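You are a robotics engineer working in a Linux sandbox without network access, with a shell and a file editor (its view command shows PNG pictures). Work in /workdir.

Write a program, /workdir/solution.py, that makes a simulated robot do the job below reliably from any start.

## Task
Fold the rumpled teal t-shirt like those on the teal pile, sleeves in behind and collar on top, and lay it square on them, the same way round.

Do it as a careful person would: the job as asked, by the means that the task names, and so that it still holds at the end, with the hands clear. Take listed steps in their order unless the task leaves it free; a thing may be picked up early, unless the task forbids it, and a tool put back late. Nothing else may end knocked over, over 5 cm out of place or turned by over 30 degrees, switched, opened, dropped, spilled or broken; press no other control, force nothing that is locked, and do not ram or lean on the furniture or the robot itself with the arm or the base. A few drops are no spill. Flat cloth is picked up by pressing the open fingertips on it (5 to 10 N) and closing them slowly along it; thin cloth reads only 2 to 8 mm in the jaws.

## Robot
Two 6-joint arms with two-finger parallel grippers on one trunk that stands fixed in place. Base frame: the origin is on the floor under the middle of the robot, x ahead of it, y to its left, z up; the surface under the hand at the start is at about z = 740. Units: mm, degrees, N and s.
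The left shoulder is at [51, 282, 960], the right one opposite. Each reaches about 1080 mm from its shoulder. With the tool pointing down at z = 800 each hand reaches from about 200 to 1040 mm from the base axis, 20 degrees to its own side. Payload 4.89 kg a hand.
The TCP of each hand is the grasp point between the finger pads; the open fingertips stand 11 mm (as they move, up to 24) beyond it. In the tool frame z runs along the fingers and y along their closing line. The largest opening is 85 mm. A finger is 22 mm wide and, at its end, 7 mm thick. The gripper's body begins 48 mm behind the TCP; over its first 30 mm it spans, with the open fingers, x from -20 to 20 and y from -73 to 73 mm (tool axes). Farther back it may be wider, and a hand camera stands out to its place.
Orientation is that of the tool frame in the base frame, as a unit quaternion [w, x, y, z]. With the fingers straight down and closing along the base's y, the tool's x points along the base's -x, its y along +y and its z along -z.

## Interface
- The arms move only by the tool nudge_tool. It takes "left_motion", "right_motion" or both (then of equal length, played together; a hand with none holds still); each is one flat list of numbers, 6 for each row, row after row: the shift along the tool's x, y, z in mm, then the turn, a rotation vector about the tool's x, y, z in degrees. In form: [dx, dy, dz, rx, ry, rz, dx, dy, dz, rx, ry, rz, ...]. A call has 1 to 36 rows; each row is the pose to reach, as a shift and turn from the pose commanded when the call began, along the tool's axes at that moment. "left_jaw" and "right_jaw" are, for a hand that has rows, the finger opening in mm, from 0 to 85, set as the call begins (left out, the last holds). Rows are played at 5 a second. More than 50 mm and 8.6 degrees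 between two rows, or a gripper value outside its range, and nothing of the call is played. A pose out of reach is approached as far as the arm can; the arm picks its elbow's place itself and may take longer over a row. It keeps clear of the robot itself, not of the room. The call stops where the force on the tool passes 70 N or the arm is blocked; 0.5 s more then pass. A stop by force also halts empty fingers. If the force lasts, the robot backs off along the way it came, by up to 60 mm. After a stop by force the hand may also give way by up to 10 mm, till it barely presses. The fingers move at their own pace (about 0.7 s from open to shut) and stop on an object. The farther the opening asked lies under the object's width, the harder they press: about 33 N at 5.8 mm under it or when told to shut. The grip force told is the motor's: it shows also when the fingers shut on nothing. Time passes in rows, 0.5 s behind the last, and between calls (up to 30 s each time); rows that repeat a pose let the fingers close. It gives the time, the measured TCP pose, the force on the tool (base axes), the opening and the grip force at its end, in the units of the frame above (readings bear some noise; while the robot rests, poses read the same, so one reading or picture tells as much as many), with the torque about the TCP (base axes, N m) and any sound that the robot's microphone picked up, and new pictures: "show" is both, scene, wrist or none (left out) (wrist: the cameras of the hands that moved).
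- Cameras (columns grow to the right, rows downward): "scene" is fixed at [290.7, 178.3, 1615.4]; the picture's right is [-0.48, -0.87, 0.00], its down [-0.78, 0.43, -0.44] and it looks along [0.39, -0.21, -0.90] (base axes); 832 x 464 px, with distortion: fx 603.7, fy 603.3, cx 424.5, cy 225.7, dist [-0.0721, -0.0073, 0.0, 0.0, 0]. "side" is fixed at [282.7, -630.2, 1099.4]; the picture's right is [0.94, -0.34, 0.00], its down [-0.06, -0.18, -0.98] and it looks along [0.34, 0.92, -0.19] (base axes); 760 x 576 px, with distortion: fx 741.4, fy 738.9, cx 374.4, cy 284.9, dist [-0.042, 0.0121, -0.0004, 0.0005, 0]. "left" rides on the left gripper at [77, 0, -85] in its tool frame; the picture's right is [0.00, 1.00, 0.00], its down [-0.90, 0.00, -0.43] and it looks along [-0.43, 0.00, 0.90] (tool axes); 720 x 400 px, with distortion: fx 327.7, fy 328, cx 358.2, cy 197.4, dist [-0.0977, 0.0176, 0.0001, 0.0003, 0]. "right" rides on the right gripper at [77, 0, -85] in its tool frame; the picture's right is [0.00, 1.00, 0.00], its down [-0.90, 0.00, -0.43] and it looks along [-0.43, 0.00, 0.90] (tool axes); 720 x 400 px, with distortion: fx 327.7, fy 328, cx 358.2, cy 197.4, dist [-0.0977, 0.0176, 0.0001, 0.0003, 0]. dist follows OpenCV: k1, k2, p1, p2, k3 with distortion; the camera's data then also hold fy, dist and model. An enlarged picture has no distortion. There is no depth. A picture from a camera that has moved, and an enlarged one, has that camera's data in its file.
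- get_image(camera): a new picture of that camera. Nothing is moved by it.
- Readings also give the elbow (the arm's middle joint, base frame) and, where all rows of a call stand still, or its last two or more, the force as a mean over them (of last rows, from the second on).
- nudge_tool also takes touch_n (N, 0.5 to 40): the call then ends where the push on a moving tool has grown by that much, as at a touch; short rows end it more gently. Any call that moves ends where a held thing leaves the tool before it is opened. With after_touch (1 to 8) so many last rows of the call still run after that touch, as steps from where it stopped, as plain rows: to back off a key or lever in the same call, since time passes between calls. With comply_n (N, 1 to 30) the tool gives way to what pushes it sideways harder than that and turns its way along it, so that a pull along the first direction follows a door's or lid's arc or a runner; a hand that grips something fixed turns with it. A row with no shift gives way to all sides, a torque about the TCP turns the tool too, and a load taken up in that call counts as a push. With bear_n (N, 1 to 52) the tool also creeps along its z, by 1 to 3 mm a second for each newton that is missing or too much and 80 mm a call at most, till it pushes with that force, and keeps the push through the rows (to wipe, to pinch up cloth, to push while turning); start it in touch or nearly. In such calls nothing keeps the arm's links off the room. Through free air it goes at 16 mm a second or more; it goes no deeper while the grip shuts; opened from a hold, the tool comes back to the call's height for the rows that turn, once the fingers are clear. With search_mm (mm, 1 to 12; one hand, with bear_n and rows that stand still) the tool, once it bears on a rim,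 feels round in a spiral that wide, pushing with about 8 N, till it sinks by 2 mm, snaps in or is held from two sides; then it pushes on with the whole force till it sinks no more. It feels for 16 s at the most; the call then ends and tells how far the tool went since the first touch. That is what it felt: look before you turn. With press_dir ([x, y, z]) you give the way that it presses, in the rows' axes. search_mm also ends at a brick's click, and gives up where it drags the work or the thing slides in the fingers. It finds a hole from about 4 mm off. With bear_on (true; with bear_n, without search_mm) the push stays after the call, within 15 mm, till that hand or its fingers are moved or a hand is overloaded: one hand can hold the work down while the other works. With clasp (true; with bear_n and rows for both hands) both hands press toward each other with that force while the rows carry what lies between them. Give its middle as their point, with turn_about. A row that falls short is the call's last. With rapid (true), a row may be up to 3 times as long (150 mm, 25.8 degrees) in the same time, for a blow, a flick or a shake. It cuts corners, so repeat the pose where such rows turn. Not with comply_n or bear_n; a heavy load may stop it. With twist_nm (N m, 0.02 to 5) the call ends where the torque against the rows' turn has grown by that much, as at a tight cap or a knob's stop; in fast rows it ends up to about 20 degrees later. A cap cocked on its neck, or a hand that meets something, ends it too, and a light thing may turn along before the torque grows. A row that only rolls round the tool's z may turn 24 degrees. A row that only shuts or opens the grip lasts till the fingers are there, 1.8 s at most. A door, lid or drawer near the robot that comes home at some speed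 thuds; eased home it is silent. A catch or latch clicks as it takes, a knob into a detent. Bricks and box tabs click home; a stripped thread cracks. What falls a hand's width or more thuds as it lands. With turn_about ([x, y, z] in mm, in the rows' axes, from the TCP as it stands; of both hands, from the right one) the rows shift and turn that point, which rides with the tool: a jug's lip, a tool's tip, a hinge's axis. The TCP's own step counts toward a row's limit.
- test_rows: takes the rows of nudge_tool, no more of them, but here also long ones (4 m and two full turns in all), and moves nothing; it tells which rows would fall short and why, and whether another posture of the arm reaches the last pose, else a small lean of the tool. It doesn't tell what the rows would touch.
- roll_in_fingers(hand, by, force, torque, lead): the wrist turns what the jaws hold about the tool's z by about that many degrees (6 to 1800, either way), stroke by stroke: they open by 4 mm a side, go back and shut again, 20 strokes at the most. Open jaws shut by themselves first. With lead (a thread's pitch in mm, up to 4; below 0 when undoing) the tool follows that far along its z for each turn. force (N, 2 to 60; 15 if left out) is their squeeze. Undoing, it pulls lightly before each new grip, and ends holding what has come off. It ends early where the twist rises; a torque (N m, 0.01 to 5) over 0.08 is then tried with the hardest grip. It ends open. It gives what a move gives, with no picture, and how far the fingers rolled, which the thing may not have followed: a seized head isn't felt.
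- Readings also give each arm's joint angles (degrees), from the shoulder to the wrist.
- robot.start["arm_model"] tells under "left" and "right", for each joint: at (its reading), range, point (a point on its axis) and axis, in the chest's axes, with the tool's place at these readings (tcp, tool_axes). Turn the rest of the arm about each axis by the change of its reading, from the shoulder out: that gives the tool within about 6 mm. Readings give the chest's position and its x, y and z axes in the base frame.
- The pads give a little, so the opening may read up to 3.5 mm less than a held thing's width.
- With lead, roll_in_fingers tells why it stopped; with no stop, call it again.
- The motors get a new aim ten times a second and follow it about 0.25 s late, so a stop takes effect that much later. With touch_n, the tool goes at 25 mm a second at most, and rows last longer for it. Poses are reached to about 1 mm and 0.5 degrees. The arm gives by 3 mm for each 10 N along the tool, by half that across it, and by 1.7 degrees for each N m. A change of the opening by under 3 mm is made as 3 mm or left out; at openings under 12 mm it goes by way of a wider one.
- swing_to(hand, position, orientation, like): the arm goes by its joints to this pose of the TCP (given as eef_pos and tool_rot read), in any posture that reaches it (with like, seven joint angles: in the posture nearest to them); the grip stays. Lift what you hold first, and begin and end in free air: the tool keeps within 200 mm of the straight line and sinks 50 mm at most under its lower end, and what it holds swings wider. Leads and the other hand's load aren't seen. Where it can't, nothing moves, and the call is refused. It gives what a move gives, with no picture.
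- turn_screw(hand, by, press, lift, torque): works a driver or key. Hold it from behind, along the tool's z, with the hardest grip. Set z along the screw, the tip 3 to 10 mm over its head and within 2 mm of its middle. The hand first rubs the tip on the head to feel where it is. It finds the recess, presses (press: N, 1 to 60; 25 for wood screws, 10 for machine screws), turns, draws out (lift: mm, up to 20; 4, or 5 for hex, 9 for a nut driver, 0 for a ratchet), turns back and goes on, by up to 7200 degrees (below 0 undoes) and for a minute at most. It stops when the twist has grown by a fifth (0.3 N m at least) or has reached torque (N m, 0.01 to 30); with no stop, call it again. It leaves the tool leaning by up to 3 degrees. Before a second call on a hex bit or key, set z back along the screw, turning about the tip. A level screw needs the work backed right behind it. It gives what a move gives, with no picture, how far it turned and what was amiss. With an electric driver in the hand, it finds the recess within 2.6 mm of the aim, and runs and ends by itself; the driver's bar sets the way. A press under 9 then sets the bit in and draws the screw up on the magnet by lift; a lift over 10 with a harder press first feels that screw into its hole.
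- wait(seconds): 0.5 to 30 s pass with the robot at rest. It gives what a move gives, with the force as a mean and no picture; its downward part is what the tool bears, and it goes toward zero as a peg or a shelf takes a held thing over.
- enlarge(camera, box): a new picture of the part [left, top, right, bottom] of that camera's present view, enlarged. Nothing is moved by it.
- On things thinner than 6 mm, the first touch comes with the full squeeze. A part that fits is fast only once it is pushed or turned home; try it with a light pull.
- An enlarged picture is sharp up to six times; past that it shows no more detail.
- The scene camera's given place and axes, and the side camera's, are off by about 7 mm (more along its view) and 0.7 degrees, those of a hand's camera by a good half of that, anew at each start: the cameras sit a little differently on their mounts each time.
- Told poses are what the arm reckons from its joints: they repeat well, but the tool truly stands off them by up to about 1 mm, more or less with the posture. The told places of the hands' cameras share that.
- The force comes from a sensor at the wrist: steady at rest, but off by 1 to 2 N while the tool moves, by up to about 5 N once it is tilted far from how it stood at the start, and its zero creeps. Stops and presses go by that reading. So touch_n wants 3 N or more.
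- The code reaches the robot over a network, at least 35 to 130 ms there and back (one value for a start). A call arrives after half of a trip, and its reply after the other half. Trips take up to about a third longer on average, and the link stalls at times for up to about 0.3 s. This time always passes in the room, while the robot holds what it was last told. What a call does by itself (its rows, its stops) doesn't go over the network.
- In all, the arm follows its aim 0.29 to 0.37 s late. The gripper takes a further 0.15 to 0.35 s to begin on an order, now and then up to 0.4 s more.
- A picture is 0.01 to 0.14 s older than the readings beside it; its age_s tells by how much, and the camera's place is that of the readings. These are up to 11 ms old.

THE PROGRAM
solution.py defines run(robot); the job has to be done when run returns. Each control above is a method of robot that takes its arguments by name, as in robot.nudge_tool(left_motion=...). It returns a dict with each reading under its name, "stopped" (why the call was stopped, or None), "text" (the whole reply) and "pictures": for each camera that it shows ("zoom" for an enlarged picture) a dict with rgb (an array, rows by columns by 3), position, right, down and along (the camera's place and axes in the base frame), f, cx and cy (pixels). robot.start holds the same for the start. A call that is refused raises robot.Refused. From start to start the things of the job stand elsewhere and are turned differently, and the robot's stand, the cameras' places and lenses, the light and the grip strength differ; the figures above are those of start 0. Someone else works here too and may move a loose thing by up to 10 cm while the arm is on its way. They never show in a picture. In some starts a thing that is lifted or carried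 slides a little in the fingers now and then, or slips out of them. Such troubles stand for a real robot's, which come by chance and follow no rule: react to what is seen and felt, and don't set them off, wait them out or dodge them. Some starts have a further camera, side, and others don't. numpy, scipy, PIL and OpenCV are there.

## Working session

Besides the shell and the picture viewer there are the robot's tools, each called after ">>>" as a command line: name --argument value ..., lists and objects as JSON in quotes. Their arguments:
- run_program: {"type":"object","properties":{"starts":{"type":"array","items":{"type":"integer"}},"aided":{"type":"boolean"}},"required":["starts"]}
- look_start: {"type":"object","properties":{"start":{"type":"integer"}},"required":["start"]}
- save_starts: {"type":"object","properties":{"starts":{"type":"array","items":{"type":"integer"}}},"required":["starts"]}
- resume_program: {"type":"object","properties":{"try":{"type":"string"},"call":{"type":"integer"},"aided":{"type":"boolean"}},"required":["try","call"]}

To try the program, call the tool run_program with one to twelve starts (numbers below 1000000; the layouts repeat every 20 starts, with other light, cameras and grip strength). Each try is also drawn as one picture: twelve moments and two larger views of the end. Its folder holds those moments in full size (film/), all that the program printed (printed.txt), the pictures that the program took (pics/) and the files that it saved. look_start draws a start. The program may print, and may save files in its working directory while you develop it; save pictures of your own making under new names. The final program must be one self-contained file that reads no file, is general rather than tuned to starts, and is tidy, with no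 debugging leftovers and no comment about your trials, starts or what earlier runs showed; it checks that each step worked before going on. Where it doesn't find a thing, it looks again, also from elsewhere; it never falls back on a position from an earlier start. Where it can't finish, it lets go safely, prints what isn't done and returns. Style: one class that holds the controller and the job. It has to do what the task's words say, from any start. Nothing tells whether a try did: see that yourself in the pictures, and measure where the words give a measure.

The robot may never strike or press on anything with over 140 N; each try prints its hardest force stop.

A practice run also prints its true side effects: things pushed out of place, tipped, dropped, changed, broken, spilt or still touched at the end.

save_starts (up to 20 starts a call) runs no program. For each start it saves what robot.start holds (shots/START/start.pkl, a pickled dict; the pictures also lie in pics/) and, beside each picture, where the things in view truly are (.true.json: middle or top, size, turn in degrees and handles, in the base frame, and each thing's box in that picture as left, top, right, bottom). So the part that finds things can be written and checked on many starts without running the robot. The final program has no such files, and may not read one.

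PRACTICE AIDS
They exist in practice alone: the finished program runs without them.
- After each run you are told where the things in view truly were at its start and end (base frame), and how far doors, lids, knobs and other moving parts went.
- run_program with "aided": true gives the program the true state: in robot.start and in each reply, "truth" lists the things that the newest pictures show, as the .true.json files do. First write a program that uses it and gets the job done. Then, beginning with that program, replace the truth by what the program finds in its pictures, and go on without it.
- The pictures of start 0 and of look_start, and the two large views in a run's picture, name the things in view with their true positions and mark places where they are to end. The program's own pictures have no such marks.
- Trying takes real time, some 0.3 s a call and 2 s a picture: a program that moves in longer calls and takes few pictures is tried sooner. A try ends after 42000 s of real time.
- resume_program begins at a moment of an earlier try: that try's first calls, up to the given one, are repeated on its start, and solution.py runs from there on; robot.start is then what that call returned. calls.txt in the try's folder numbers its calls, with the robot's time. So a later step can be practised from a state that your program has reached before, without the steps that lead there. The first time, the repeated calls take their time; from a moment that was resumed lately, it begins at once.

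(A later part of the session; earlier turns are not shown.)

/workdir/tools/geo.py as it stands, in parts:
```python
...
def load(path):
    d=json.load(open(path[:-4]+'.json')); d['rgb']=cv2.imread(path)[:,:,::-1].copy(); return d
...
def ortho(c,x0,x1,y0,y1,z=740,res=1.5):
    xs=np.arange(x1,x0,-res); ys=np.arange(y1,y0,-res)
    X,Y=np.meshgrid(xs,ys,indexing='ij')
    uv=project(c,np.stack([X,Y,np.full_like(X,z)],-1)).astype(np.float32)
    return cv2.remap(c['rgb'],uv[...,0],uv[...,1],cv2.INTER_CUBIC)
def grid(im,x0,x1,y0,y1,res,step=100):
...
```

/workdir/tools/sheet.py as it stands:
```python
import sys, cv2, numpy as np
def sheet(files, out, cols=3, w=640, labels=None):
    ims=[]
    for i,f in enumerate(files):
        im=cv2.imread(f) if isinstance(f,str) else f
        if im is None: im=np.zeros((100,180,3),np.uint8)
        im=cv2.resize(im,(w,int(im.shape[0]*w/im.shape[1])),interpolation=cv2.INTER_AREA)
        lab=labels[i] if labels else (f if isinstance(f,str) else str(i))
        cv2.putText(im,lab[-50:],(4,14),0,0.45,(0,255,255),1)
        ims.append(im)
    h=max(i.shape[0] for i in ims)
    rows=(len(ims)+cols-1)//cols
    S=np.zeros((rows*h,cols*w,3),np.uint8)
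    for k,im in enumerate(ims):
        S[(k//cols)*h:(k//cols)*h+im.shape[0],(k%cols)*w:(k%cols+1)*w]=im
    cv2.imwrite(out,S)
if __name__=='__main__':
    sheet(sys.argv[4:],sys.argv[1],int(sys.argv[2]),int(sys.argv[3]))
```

View /workdir/view/a.png

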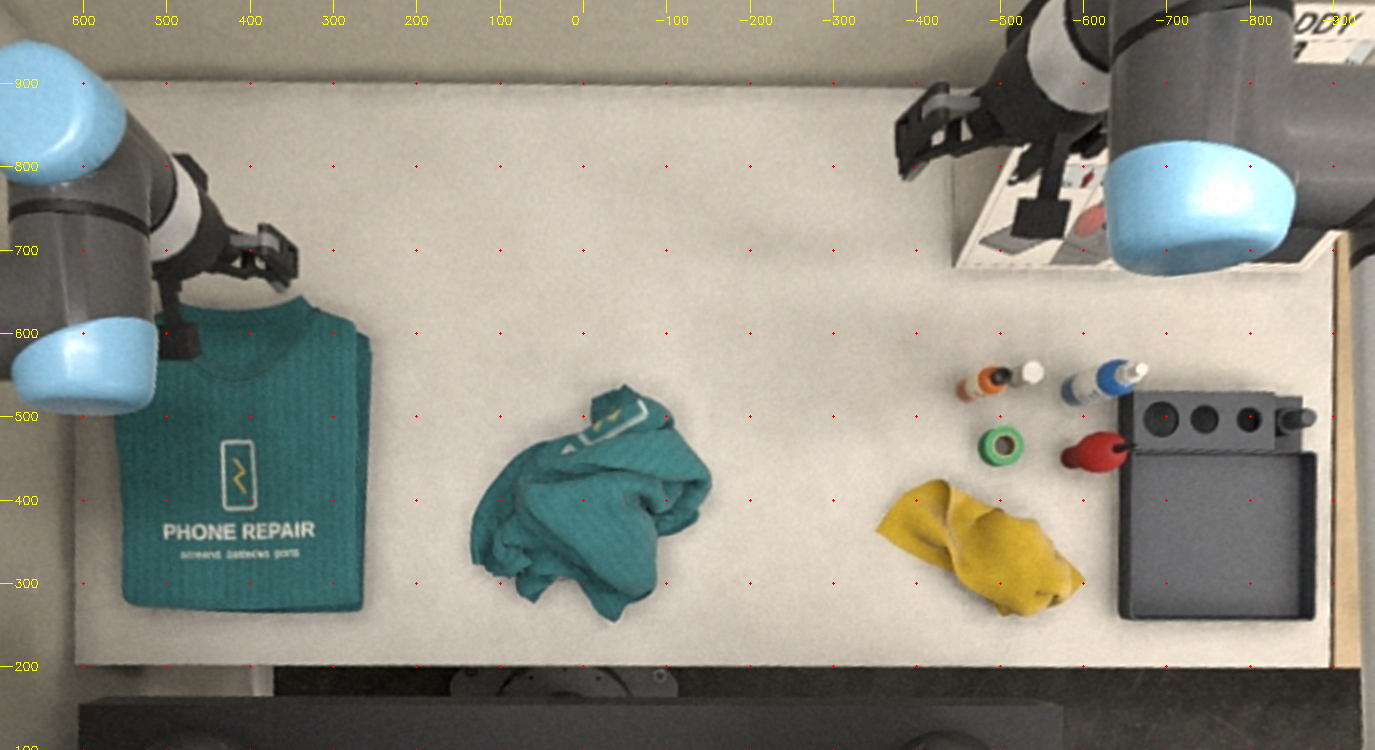

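View /workdir/view/b.png

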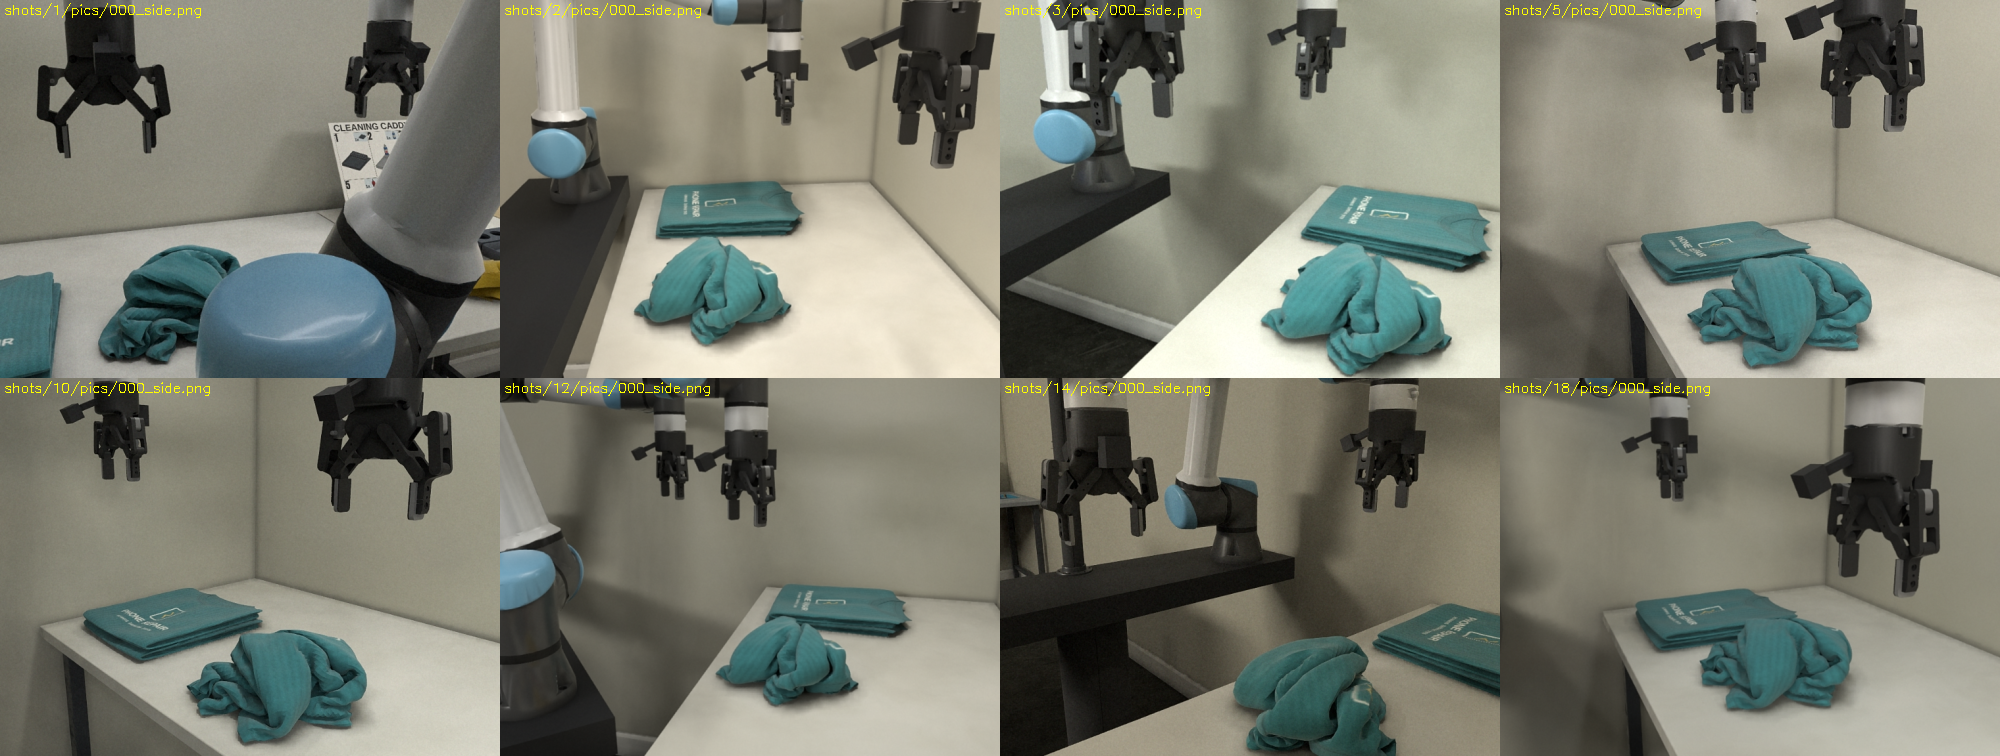

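```bash
cd /workdir; python3 tools/sheet.py view/b.png 4 500 $(for i in 12 1 2 10; do for c in scene side left right; do echo shots/$i/pics/000_$c.png; done; done)
```

```text
(no output)
```

View /workdir/view/b.png

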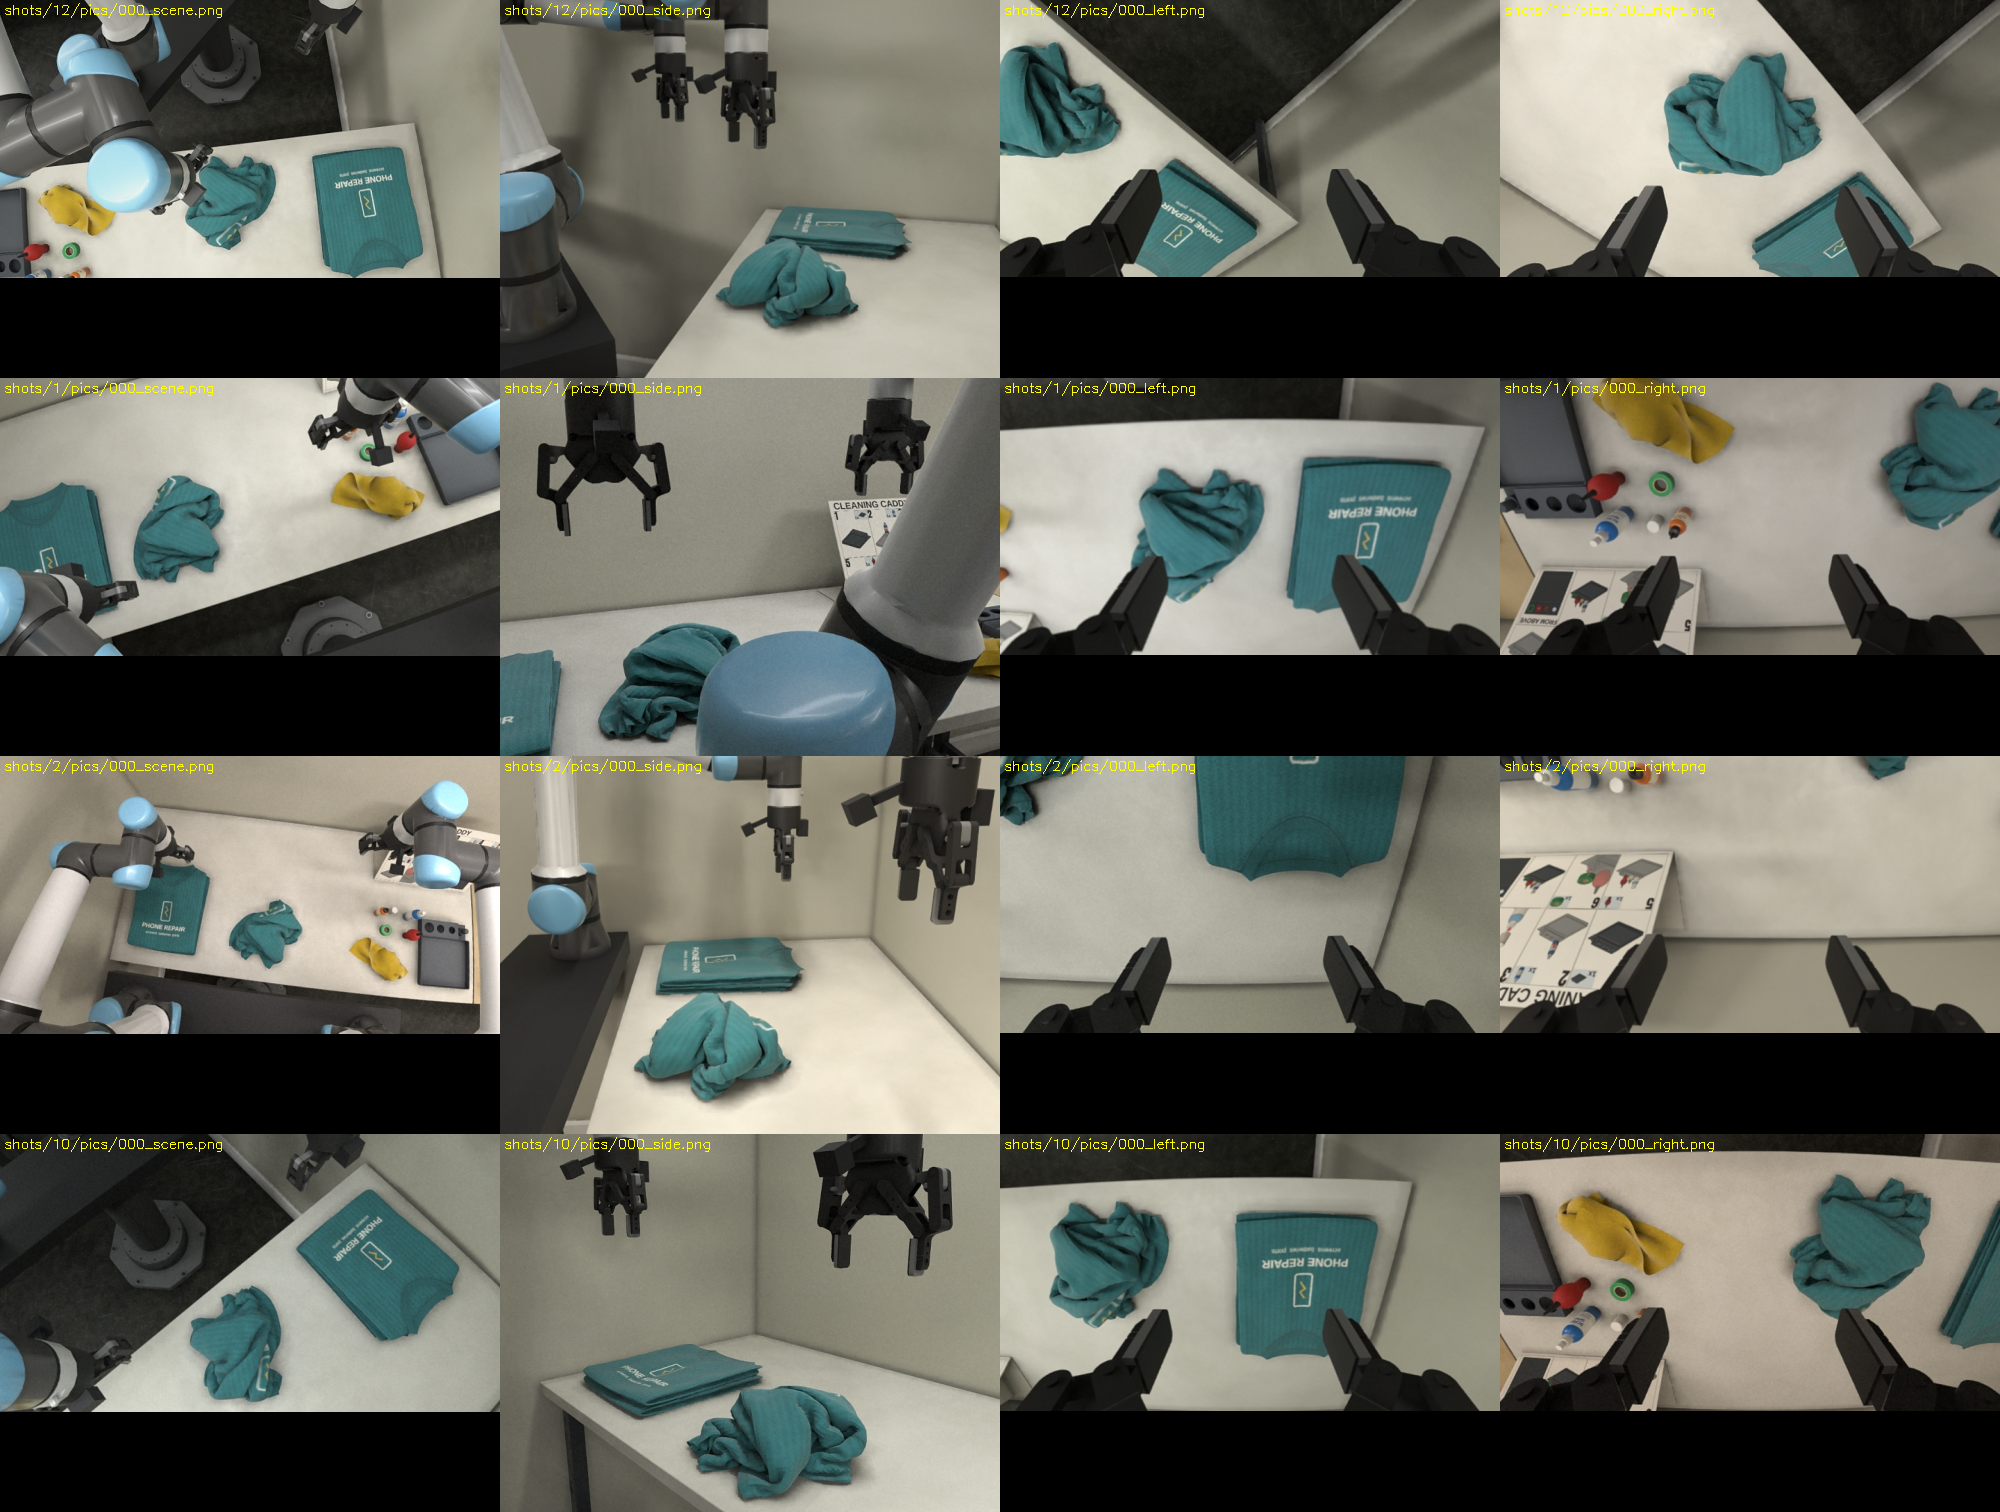

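```bash
cd /workdir; python3 - <<'E'
import sys; sys.path.insert(0,'tools')
from geo import *
B=(-100,1300,-1200,700)
im=grid(ortho(load('shots/12/pics/000_scene.png'),*B,res=2),*B,2)
im2=grid(ortho(load('shots/12/pics/000_left.png'),*B,res=2),*B,2)
cv2.imwrite('view/a.png',np.hstack([im,im2])[:,:,::-1])
E
cat shots/12/pics/*.true.json
```

```text
{"time_s": 0.0, "things": [{"name": "teal t-shirt", "centre": [530.0, -482.0, 779.0], "corners": [[622.0, -592.0, 743.0], [576.0, -328.0, 750.0], [407.0, -410.0, 745.0], [467.0, -593.0, 787.0]], "top_z": 852.0, "own_corners": [[493.0, -354.0, 742.0], [518.0, -433.0, 742.0], [467.0, -511.0, 741.0], [582.0, -346.0, 741.0]], "lies_open": 0.14, "neck": [592.0, -586.0, 742.0], "box": [-16, 56, 174, 229]}]}{"time_s": 0.0, "things": [{"name": "teal t-shirt", "centre": [530.0, -482.0, 779.0], "corners": [[622.0, -592.0, 743.0], [576.0, -328.0, 750.0], [407.0, -410.0, 745.0], [467.0, -593.0, 787.0]], "top_z": 852.0, "own_corners": [[493.0, -354.0, 742.0], [518.0, -433.0, 742.0], [467.0, -511.0, 741.0], [582.0, -346.0, 741.0]], "lies_open": 0.14, "neck": [592.0, -586.0, 742.0], "box": [236, 77, 464, 254]}]}{"time_s": 0.0, "things": [{"name": "teal t-shirt", "centre": [530.0, -482.0, 779.0], "corners": [[622.0, -592.0, 743.0], [576.0, -328.0, 750.0], [407.0, -410.0, 745.0], [467.0, -593.0, 787.0]], "top_z": 852.0, "own_corners": [[493.0, -354.0, 742.0], [518.0, -433.0, 742.0], [467.0, -511.0, 741.0], [582.0, -346.0, 741.0]], "lies_open": 0.14, "neck": [592.0, -586.0, 742.0], "box": [307, 260, 459, 418]}]}{"time_s": 0.0, "things": [{"name": "teal t-shirt", "centre": [530.0, -482.0, 779.0], "corners": [[622.0, -592.0, 743.0], [576.0, -328.0, 750.0], [407.0, -410.0, 745.0], [467.0, -593.0, 787.0]], "top_z": 852.0, "own_corners": [[493.0, -354.0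, 742.0], [518.0, -433.0, 742.0], [467.0, -511.0, 741.0], [582.0, -346.0, 741.0]], "lies_open": 0.14, "neck": [592.0, -586.0, 742.0], "box": [327, 363, 545, 498]}]}
```

View /workdir/view/a.png

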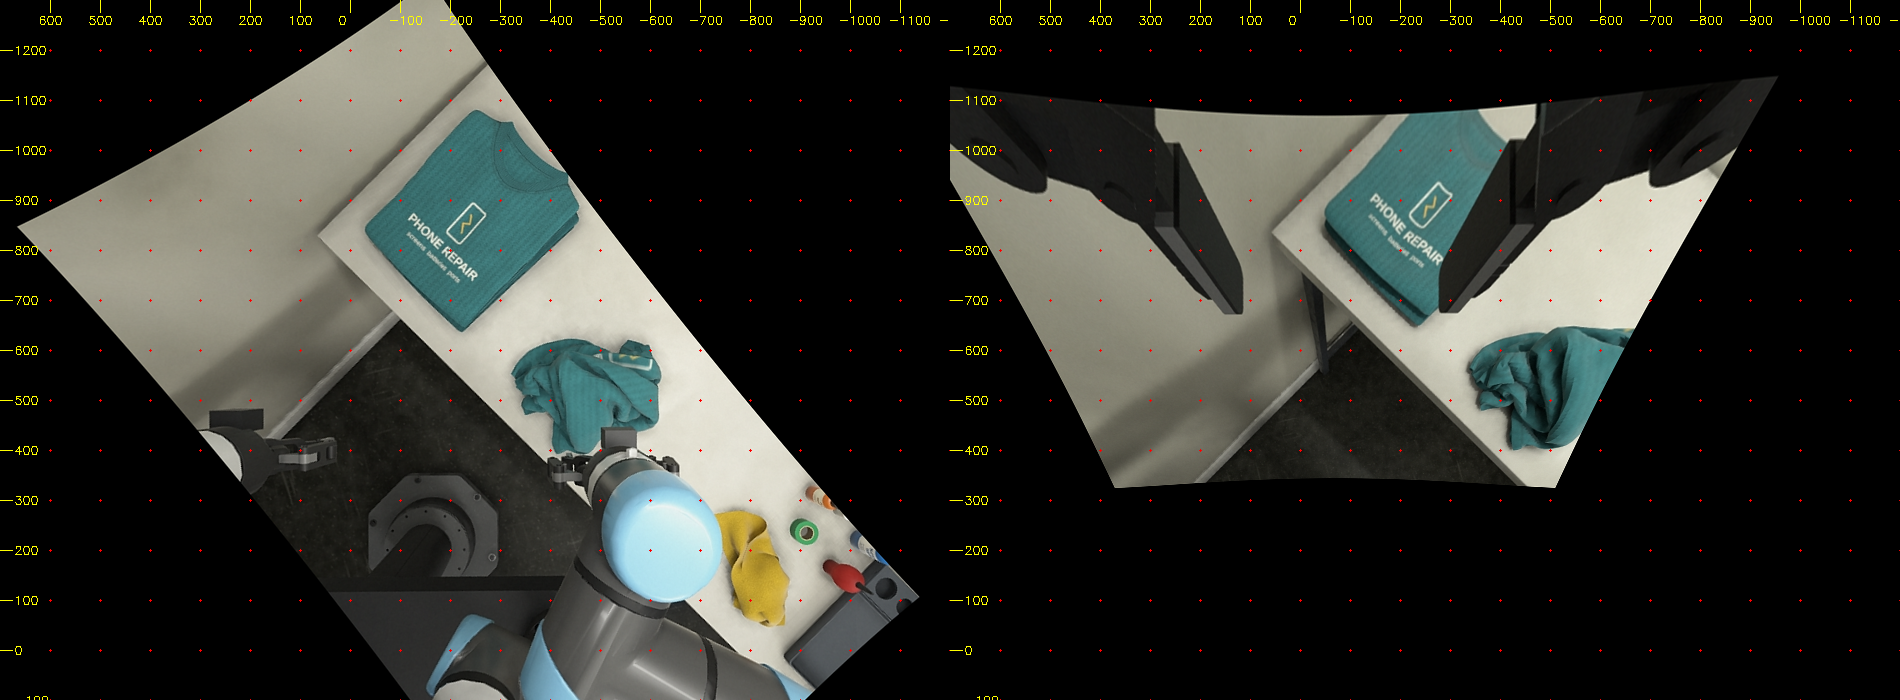

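```bash
cd /workdir; mkdir -p dev; cat > dev/lib0.py <<'E'
import time, json
import numpy as np, cv2
from scipy.spatial.transform import Rotation as Rot
H=('left','right')
DOWN=np.array([[-1.,0,0],[0,1,0],[0,0,-1]])
def rz(a): return Rot.from_euler('z',a,degrees=True).as_matrix()
def frame(z,x):
    z=np.array(z,float); z/=np.linalg.norm(z); x=np.array(x,float); x-=z*(x@z); x/=np.linalg.norm(x)
    return np.stack([x,np.cross(z,x),z],1)
class Bot:
    def __init__(s,robot):
        s.r=robot; s.last=robot.start; s.t0=time.time()
    def log(s,*a): print('[%.0f|%.1f]'%(time.time()-s.t0,s.last['t']),*a,flush=True)
    def pose(s,h):
        q=s.last[h+'_tool_rot']
        return np.array(s.last[h+'_eef_pos'],float),Rot.from_quat([q[1],q[2],q[3],q[0]]).as_matrix()
    def state(s):
        L=s.last
        return ' '.join('%s p%s F%s w%s'%(h[0],L[h+'_eef_pos'],L[h+'_contact_force'],L[h+'_grip_width']) for h in H)+' stop=%s'%L['stopped']
    def play(s,paths,jaws={},**kw):
        n=max(len(p) for p in paths.values())
        for i in range(0,n,36):
            a={}
            for h,path in paths.items():
                path=list(path)+[path[-1]]*(n-len(path))
                p0,R0=s.pose(h); rows=[]
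                for p,R in path[i:i+36]:
                    rows+=list(R0.T@(p-p0))+list(Rot.from_matrix(R0.T@R).as_rotvec(degrees=True))
                a[h+'_motion']=[round(float(v),2) for v in rows]
                if h in jaws and i==0: a[h+'_jaw']=jaws[h]
            s.last=s.r.nudge_tool(**a,**kw)
            if s.last['stopped']: break
        s.log(s.state())
        return s.last
    def go(s,*ways,step=45,turn=7.5,jaws={},hold=0,**kw):
        cur={h:s.pose(h) for h in H}; hands=[h for h in H if any(h in w for w in ways)]
        paths={h:[] for h in hands}
        for w in ways:
            seg={}
            for h in hands:
                p0,R0=cur[h]; p,R=w.get(h,(p0,R0))
                p=p0 if p is None else np.array(p,float); R=R0 if R is None else R
                seg[h]=(p0,R0,p,Rot.from_matrix(R0.T@R).as_rotvec()); cur[h]=(p,R)
            n=max(1,max(int(np.ceil(max(np.linalg.norm(p-p0)/step,np.degrees(np.linalg.norm(v))/turn))) for p0,R0,p,v in seg.values()))
            for h,(p0,R0,p,v) in seg.items():
                paths[h]+=[(p0+(p-p0)*k/n,R0@Rot.from_rotvec(v*k/n).as_matrix()) for k in range(1,n+1)]
        for h in hands: paths[h]+=[paths[h][-1]]*hold
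        return s.play(paths,jaws,**kw)
    def jaw(s,jaws,n=5,**kw):
        return s.play({h:[s.pose(h)]*n for h in jaws},jaws,**kw)
    def pic(s,c):
        s.last=s.r.get_image(camera=c); 
        if 'truth' in s.last: s.log([ {k:v for k,v in t.items() if k!='box'} for t in s.last['truth'] if t['name']=='teal t-shirt'])
        return s.last['pictures'][c]
E
cat > solution.py <<'E'
import sys, os
sys.path.insert(0,'/workdir/dev')
from lib0 import *
def run(robot):
    b=Bot(robot)
    print(os.getcwd(), robot.start.keys())
    T=[t for t in robot.start['truth'] if t['name']=='teal t-shirt'][0]
    print(T)
    b.go({'left':((480,386,1080),DOWN),'right':((450,0,1050),DOWN)})
    b.pic('left'); print(b.last['text'])
    r=robot.enlarge(camera='left',box=[240,100,480,400]); b.log('zoom',{k:(v if k!='rgb' else v.shape) for k,v in r['pictures']['zoom'].items()})
    r=robot.enlarge(camera='right',box=[180,50,540,350]); b.log('zoom')
    n=np.array(T['neck'])
    b.go({'right':((n[0],n[1],860),DOWN),'left':((350,500,1150),DOWN)},jaws={'right':60})
    b.go({'right':((n[0],n[1],745),DOWN)},touch_n=5,step=10); print(b.last['text'])
    b.pic('right'); b.pic('side')
    b.jaw({'right':0},n=8,bear_n=6); print(b.last['text'])
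    b.go({'right':((500,-50,1000),DOWN)},show='both')
    b.go({'right':((500,-50,1400),DOWN)},show='both'); print(b.last['text'])
    b.pic('side')
    b.go({'left':((350,450,1100),frame((0.3,-1,0),(0,0,1)))},show='both')
    b.log('end')
E
```

```text
(no output)
```

>>> run_program --starts '[4]' --aided true

```text
start 4: the program crashed; ended at 3 s after 2 calls; force stops 0; side effects: none; picture: runs/002_start4/film.png
truly, at the start (base frame, mm): teal t-shirt middle [526.0, 4.0, 779.0], its own corners (two of the hem, then the upper outer ends) [[439.0, 105.0, 742.0], [495.0, 44.0, 742.0], [480.0, -48.0, 741.0], [518.0, 149.0, 741.0]], the middle of its top edge [626.0, -65.0, 742.0], 14% lying open; folded teal t-shirt middle [550.0, 386.0, 769.0], turned -89.0 degrees; folded teal t-shirt middle [556.0, 378.0, 749.0], turned -91.0 degrees; orange remover bottle middle [630.0, -470.0, 790.0], turned -90.0 degrees
truly, at the end (base frame, mm): teal t-shirt middle [526.0, 4.0, 779.0], its own corners (two of the hem, then the upper outer ends) [[439.0, 105.0, 742.0], [495.0, 44.0, 742.0], [480.0, -48.0, 741.0], [518.0, 149.0, 741.0]], the middle of its top edge [626.0, -65.0, 742.0], 14% lying open; folded teal t-shirt middle [550.0, 386.0, 769.0], turned -89.0 degrees; folded teal t-shirt middle [556.0, 378.0, 749.0], turned -91.0 degrees
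/workdir/runs/002_start4 dict_keys(['stopped', 'text', 't', 'left_eef_pos', 'left_tool_rot', 'left_contact_force', 'left_torque', 'left_grip_width', 'left_grip_force', 'left_joint angles', 'left_elbow', 'right_eef_pos', 'right_tool_rot', 'right_contact_force', 'right_torque', 'right_grip_width', 'right_grip_force', 'right_joint angles', 'right_elbow', 'chest position', 'chest axes', 'truth', 'pictures', 'arm_model'])
{'name': 'teal t-shirt', 'centre': [526.0, 4.0, 779.0], 'corners': [[655.0, -58.0, 743.0], [491.0, 164.0, 753.0], [384.0, 18.0, 745.0], [515.0, -123.0, 786.0]], 'top_z': 852.0, 'own_corners': [[439.0, 105.0, 742.0], [495.0, 44.0, 742.0], [480.0, -48.0, 741.0], [518.0, 149.0, 741.0]], 'lies_open': 0.14, 'neck': [626.0, -65.0, 742.0]}
[11|2.6] l p[480.1, 385.9, 1079.7] F[0.1, 0.0, 0.1] w85.2 r p[450.7, -1.5, 1050.3] F[0.4, -0.2, 0.3] w85.2 stop=None
Traceback (most recent call last):
  File "solution.py", line 10, in run
    b.pic('left'); print(b.last['text'])
    ~~~~~^^^^^^^^
  File "/workdir/dev/lib0.py", line 53, in pic
    if 'truth' in s.last: s.log([ {k:v for k,v in t.items() if k!='box'} for t in s.last['truth'] if t['name']=='teal t-shirt'])
                          ~~~~~^^^^^^^^^^^^^^^^^^^^^^^^^^^^^^^^^^^^^^^^^^^^^^^^^^^^^^^^^^^^^^^^^^^^^^^^^^^^^^^^^^^^^^^^^^^^^^^^^
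  File "/workdir/dev/lib0.py", line 13, in log
    def log(s,*a): print('[%.0f|%.1f]'%(time.time()-s.t0,s.last['t']),*a,flush=True)
                                                         ~~~~~~^^^^^
KeyError: 't'
```

```bash
cd /workdir; python3 - <<'E'
s=open('dev/lib0.py').read()
s=s.replace("s.last=s.r.get_image(camera=c); ","r=s.r.get_image(camera=c); s.last={**s.last,**r}")
open('dev/lib0.py','w').write(s)
E
```

```text
(no output)
```

>>> run_program --starts '[4]' --aided true

```text
start 4: the program ran to its end; ended at 18 s after 13 calls; force stops 0; side effects: shirt is still touched; picture: runs/003_start4/film.png
truly, at the start (base frame, mm): teal t-shirt middle [526.0, 4.0, 779.0], its own corners (two of the hem, then the upper outer ends) [[439.0, 105.0, 742.0], [495.0, 44.0, 742.0], [480.0, -48.0, 741.0], [518.0, 149.0, 741.0]], the middle of its top edge [626.0, -65.0, 742.0], 14% lying open; folded teal t-shirt middle [550.0, 386.0, 769.0], turned -89.0 degrees; folded teal t-shirt middle [556.0, 378.0, 749.0], turned -91.0 degrees; orange remover bottle middle [630.0, -470.0, 790.0], turned -90.0 degrees
truly, at the end (base frame, mm): teal t-shirt middle [466.0, -39.0, 1186.0], its own corners (two of the hem, then the upper outer ends) [[437.0, -7.0, 868.0], [418.0, 12.0, 877.0], [462.0, -102.0, 1155.0], [544.0, -54.0, 1138.0]], the middle of its top edge [495.0, -58.0, 1364.0], 8% lying open; folded teal t-shirt middle [550.0, 386.0, 769.0], turned -89.0 degrees
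act_force: [-0.8, 0.5, 0.3]
left_mean force: [-0.68, 0.37, 0.24]
left_torque: [-0.06, -0.1, 0.0]
left_grip_width: 85.2
left_grip_force: 0.0
left_joint angles: [-41.8, -30.7, 0.0, 110.8, 80.1, 90.0, -41.8]
left_elbow: [-97.0, 270.1, 1324.9]
right_eef_pos: [627.4, -64.9, 769.7]
right_tool_rot: [0.001, 0.0, 1.0, 0.004]
right_contact_force: [0.2, 1.0, 6.3]
right_mean force: [0.2, 0.87, 6.48]
right_torque: [0.11, 0.06, -0.02]
right_grip_width: 8.5
right_grip_force: 20.0
right_joint angles: [20.4, 40.2, 0.0, 94.1, 134.5, 89.7, 20.4]
right_elbow: [314.9, -317.9, 1284.9]
right joints allow a turn about the tool's z of: [150.0, -190.0]
chest position: [-0.1, -0.1, 960.0]
chest axes: [[1.0, 0.0, 0.0001], [0.0, 1.0, 0.0], [-0.0001, 0.0, 1.0]]
[613|14.1] l p[350.0, 499.8, 1150.6] F[-0.5, 0.0, 0.3] w85.2 r p[499.3, -48.5, 996.7] F[0.1, -1.0, -1.2] w8.1 stop=None
[915|16.8] l p[349.9, 499.9, 1150.7] F[-0.1, 0.1, 0.4] w85.2 r p[498.4, -50.1, 1396.3] F[0.5, 0.1, -1.8] w8.1 stop=None
t: 16.8
left_eef_pos: [349.9, 499.9, 1150.7]
left_tool_rot: [0.0, 0.0, 1.0, 0.0]
left_contact_force: [-0.1, 0.1, 0.4]
left_torque: [0.0, 0.0, -0.02]
left_grip_width: 85.2
left_grip_force: 0.0
left_joint angles: [-41.9, -30.7, 0.0, 110.8, 80.1, 90.0, -41.9]
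left_elbow: [-97.0, 270.1, 1324.9]
right_eef_pos: [498.4, -50.1, 1396.3]
right_tool_rot: [0.004, 0.0, 1.0, 0.0]
right_contact_force: [0.5, 0.1, -1.8]
right_torque: [-0.03, 0.02, 0.0]
right_grip_width: 8.1
right_grip_force: 19.0
right_joint angles: [26.7, 33.4, 0.0, 1.1, 34.9, 90.2, 26.7]
right_elbow: [265.8, -307.8, 1315.1]
right hand out of reach, approached as far as the arm can: row 9 (row 9: joint 3 at its end (1 is at the shoulder); short by 5.0 mm and 0.0 degrees)
right joints allow a turn about the tool's z of: [140.0, -200.0]
chest position: [0.1, -0.1, 960.0]
chest axes: [[1.0, 0.0, -0.0001], [0.0, 1.0, 0.0], [0.0001, 0.0, 1.0]]
[923|16.8] [{'name': 'teal t-shirt', 'centre': [465.0, -39.0, 1186.0], 'corners': [[576.0, 17.0, 924.0], [421.0, 40.0, 890.0], [400.0, -158.0, 1187.0], [443.0, -161.0, 1171.0]], 'top_z': 1426.0, 'own_corners': [[435.0, -11.0, 868.0], [414.0, 8.0, 878.0], [460.0, -103.0, 1156.0], [541.0, -57.0, 1137.0]], 'lies_open': 0.08, 'neck': [495.0, -58.0, 1364.0]}]
[1038|17.9] l p[348.4, 496.0, 1148.7] F[-0.1, 0.3, 0.5] w85.2 r p[498.6, -50.3, 1396.3] F[-0.1, 0.1, -1.7] w8.1 stop=stopped in row 3 (left hand): the arm was blocked (forearm on something outside); the commanded pose is now the measured one
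[1038|17.9] end
```

```bash
cd /workdir; ls -R runs | tail -70
```

```text
10_3s.png
11_3s.png

runs/002_start4/pics:
000_left.json
000_left.png
000_right.json
000_right.png
000_scene.json
000_scene.png
000_side.json
000_side.png
002_left.json
002_left.png

runs/003_start4:
calls.txt
film
film.png
pics
printed.txt
solution.py

runs/003_start4/film:
00_0s.png
01_0s.png
02_9s.png
03_9s.png
04_14s.png
05_14s.png
06_17s.png
07_17s.png
08_18s.png
09_18s.png
10_18s.png
11_18s.png

runs/003_start4/pics:
000_left.json
000_left.png
000_right.json
000_right.png
000_scene.json
000_scene.png
000_side.json
000_side.png
002_left.json
002_left.png
003_zoom.json
003_zoom.png
004_zoom.json
004_zoom.png
008_right.json
008_right.png
009_side.json
009_side.png
011_right.json
011_right.png
011_scene.json
011_scene.png
012_right.json
012_right.png
012_scene.json
012_scene.png
013_side.json
013_side.png
014_left.json
014_left.png
014_scene.json
014_scene.png
```

```bash
cd /workdir; grep '^\[' runs/003_start4/printed.txt | cut -c1-260; cut -c1-150 runs/003_start4/calls.txt; P=runs/003_start4/pics; python3 tools/sheet.py view/b.png 3 660 $P/003_zoom.png $P/004_zoom.png $P/008_right.png $P/009_side.png $P/013_side.png $P/012_scene.png
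```

```text
[4|1.7] l p[480.2, 386.1, 1080.1] F[-0.1, -0.2, 0.3] w85.2 r p[449.8, -0.2, 1049.9] F[-0.1, -0.6, -0.4] w85.2 stop=None
[5|1.7] [{'name': 'teal t-shirt', 'centre': [526.0, 4.0, 779.0], 'corners': [[655.0, -58.0, 743.0], [491.0, 164.0, 753.0], [384.0, 18.0, 745.0], [515.0, -123.0, 786.0]], 'top_z': 852.0, 'own_corners': [[439.0, 105.0, 742.0], [495.0, 44.0, 742.0], [480.0, -48.0
[6|1.7] zoom {'position': array([ 403.3,  386.8, 1165.4]), 'right': array([-1.2e-03,  1.0e+00, -1.0e-04]), 'down': array([0.9022, 0.0011, 0.4313]), 'along': array([ 4.313e-01,  5.000e-04, -9.022e-01]), 'f': 417.9, 'cx': 357.6, 'cy': 126.8, 'age_s': 0.047, 'rgb
[7|1.7] zoom
[11|3.8] l p[349.4, 500.0, 1150.7] F[-0.5, 0.6, 0.3] w85.2 r p[625.4, -63.5, 859.4] F[-0.1, 0.2, 0.5] w60.5 stop=None
[136|8.6] l p[349.8, 499.9, 1150.6] F[-0.4, 0.5, 0.1] w85.2 r p[626.6, -65.5, 764.7] F[0.0, -0.4, 2.8] w60.5 stop=stopped in row 12 (right hand): the force on the tool changed by as much as was asked; the commanded pose now lies on the row's line, as far along
[141|8.6] [{'name': 'teal t-shirt', 'centre': [528.0, 4.0, 776.0], 'corners': [[656.0, -59.0, 749.0], [504.0, 163.0, 750.0], [384.0, 18.0, 745.0], [519.0, -123.0, 786.0]], 'top_z': 850.0, 'own_corners': [[439.0, 105.0, 742.0], [495.0, 44.0, 742.0], [480.0, -48
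[145|8.6] [{'name': 'teal t-shirt', 'centre': [528.0, 4.0, 776.0], 'corners': [[656.0, -58.0, 749.0], [504.0, 163.0, 750.0], [384.0, 18.0, 745.0], [519.0, -123.0, 786.0]], 'top_z': 850.0, 'own_corners': [[439.0, 105.0, 742.0], [495.0, 44.0, 742.0], [480.0, -48
[347|12.2] l p[349.6, 499.9, 1150.7] F[-0.8, 0.5, 0.3] w85.2 r p[627.4, -64.9, 769.7] F[0.2, 1.0, 6.3] w8.5 stop=None
[613|14.1] l p[350.0, 499.8, 1150.6] F[-0.5, 0.0, 0.3] w85.2 r p[499.3, -48.5, 996.7] F[0.1, -1.0, -1.2] w8.1 stop=None
[915|16.8] l p[349.9, 499.9, 1150.7] F[-0.1, 0.1, 0.4] w85.2 r p[498.4, -50.1, 1396.3] F[0.5, 0.1, -1.8] w8.1 stop=None
[923|16.8] [{'name': 'teal t-shirt', 'centre': [465.0, -39.0, 1186.0], 'corners': [[576.0, 17.0, 924.0], [421.0, 40.0, 890.0], [400.0, -158.0, 1187.0], [443.0, -161.0, 1171.0]], 'top_z': 1426.0, 'own_corners': [[435.0, -11.0, 868.0], [414.0, 8.0, 878.0], [460.
[1038|17.9] l p[348.4, 496.0, 1148.7] F[-0.1, 0.3, 0.5] w85.2 r p[498.6, -50.3, 1396.3] F[-0.1, 0.1, -1.7] w8.1 stop=stopped in row 3 (left hand): the arm was blocked (forearm on something outside); the commanded pose is now the measured one
[1038|17.9] end
1 1.7 s nudge_tool
2 1.8 s get_image
3 1.8 s enlarge
4 1.9 s enlarge
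5 3.8 s nudge_tool
6 8.6 s nudge_tool
7 8.7 s get_image
8 8.7 s get_image
9 12.2 s nudge_tool
10 14.1 s nudge_tool
11 16.8 s nudge_tool
12 16.9 s get_image
13 17.9 s nudge_tool
```

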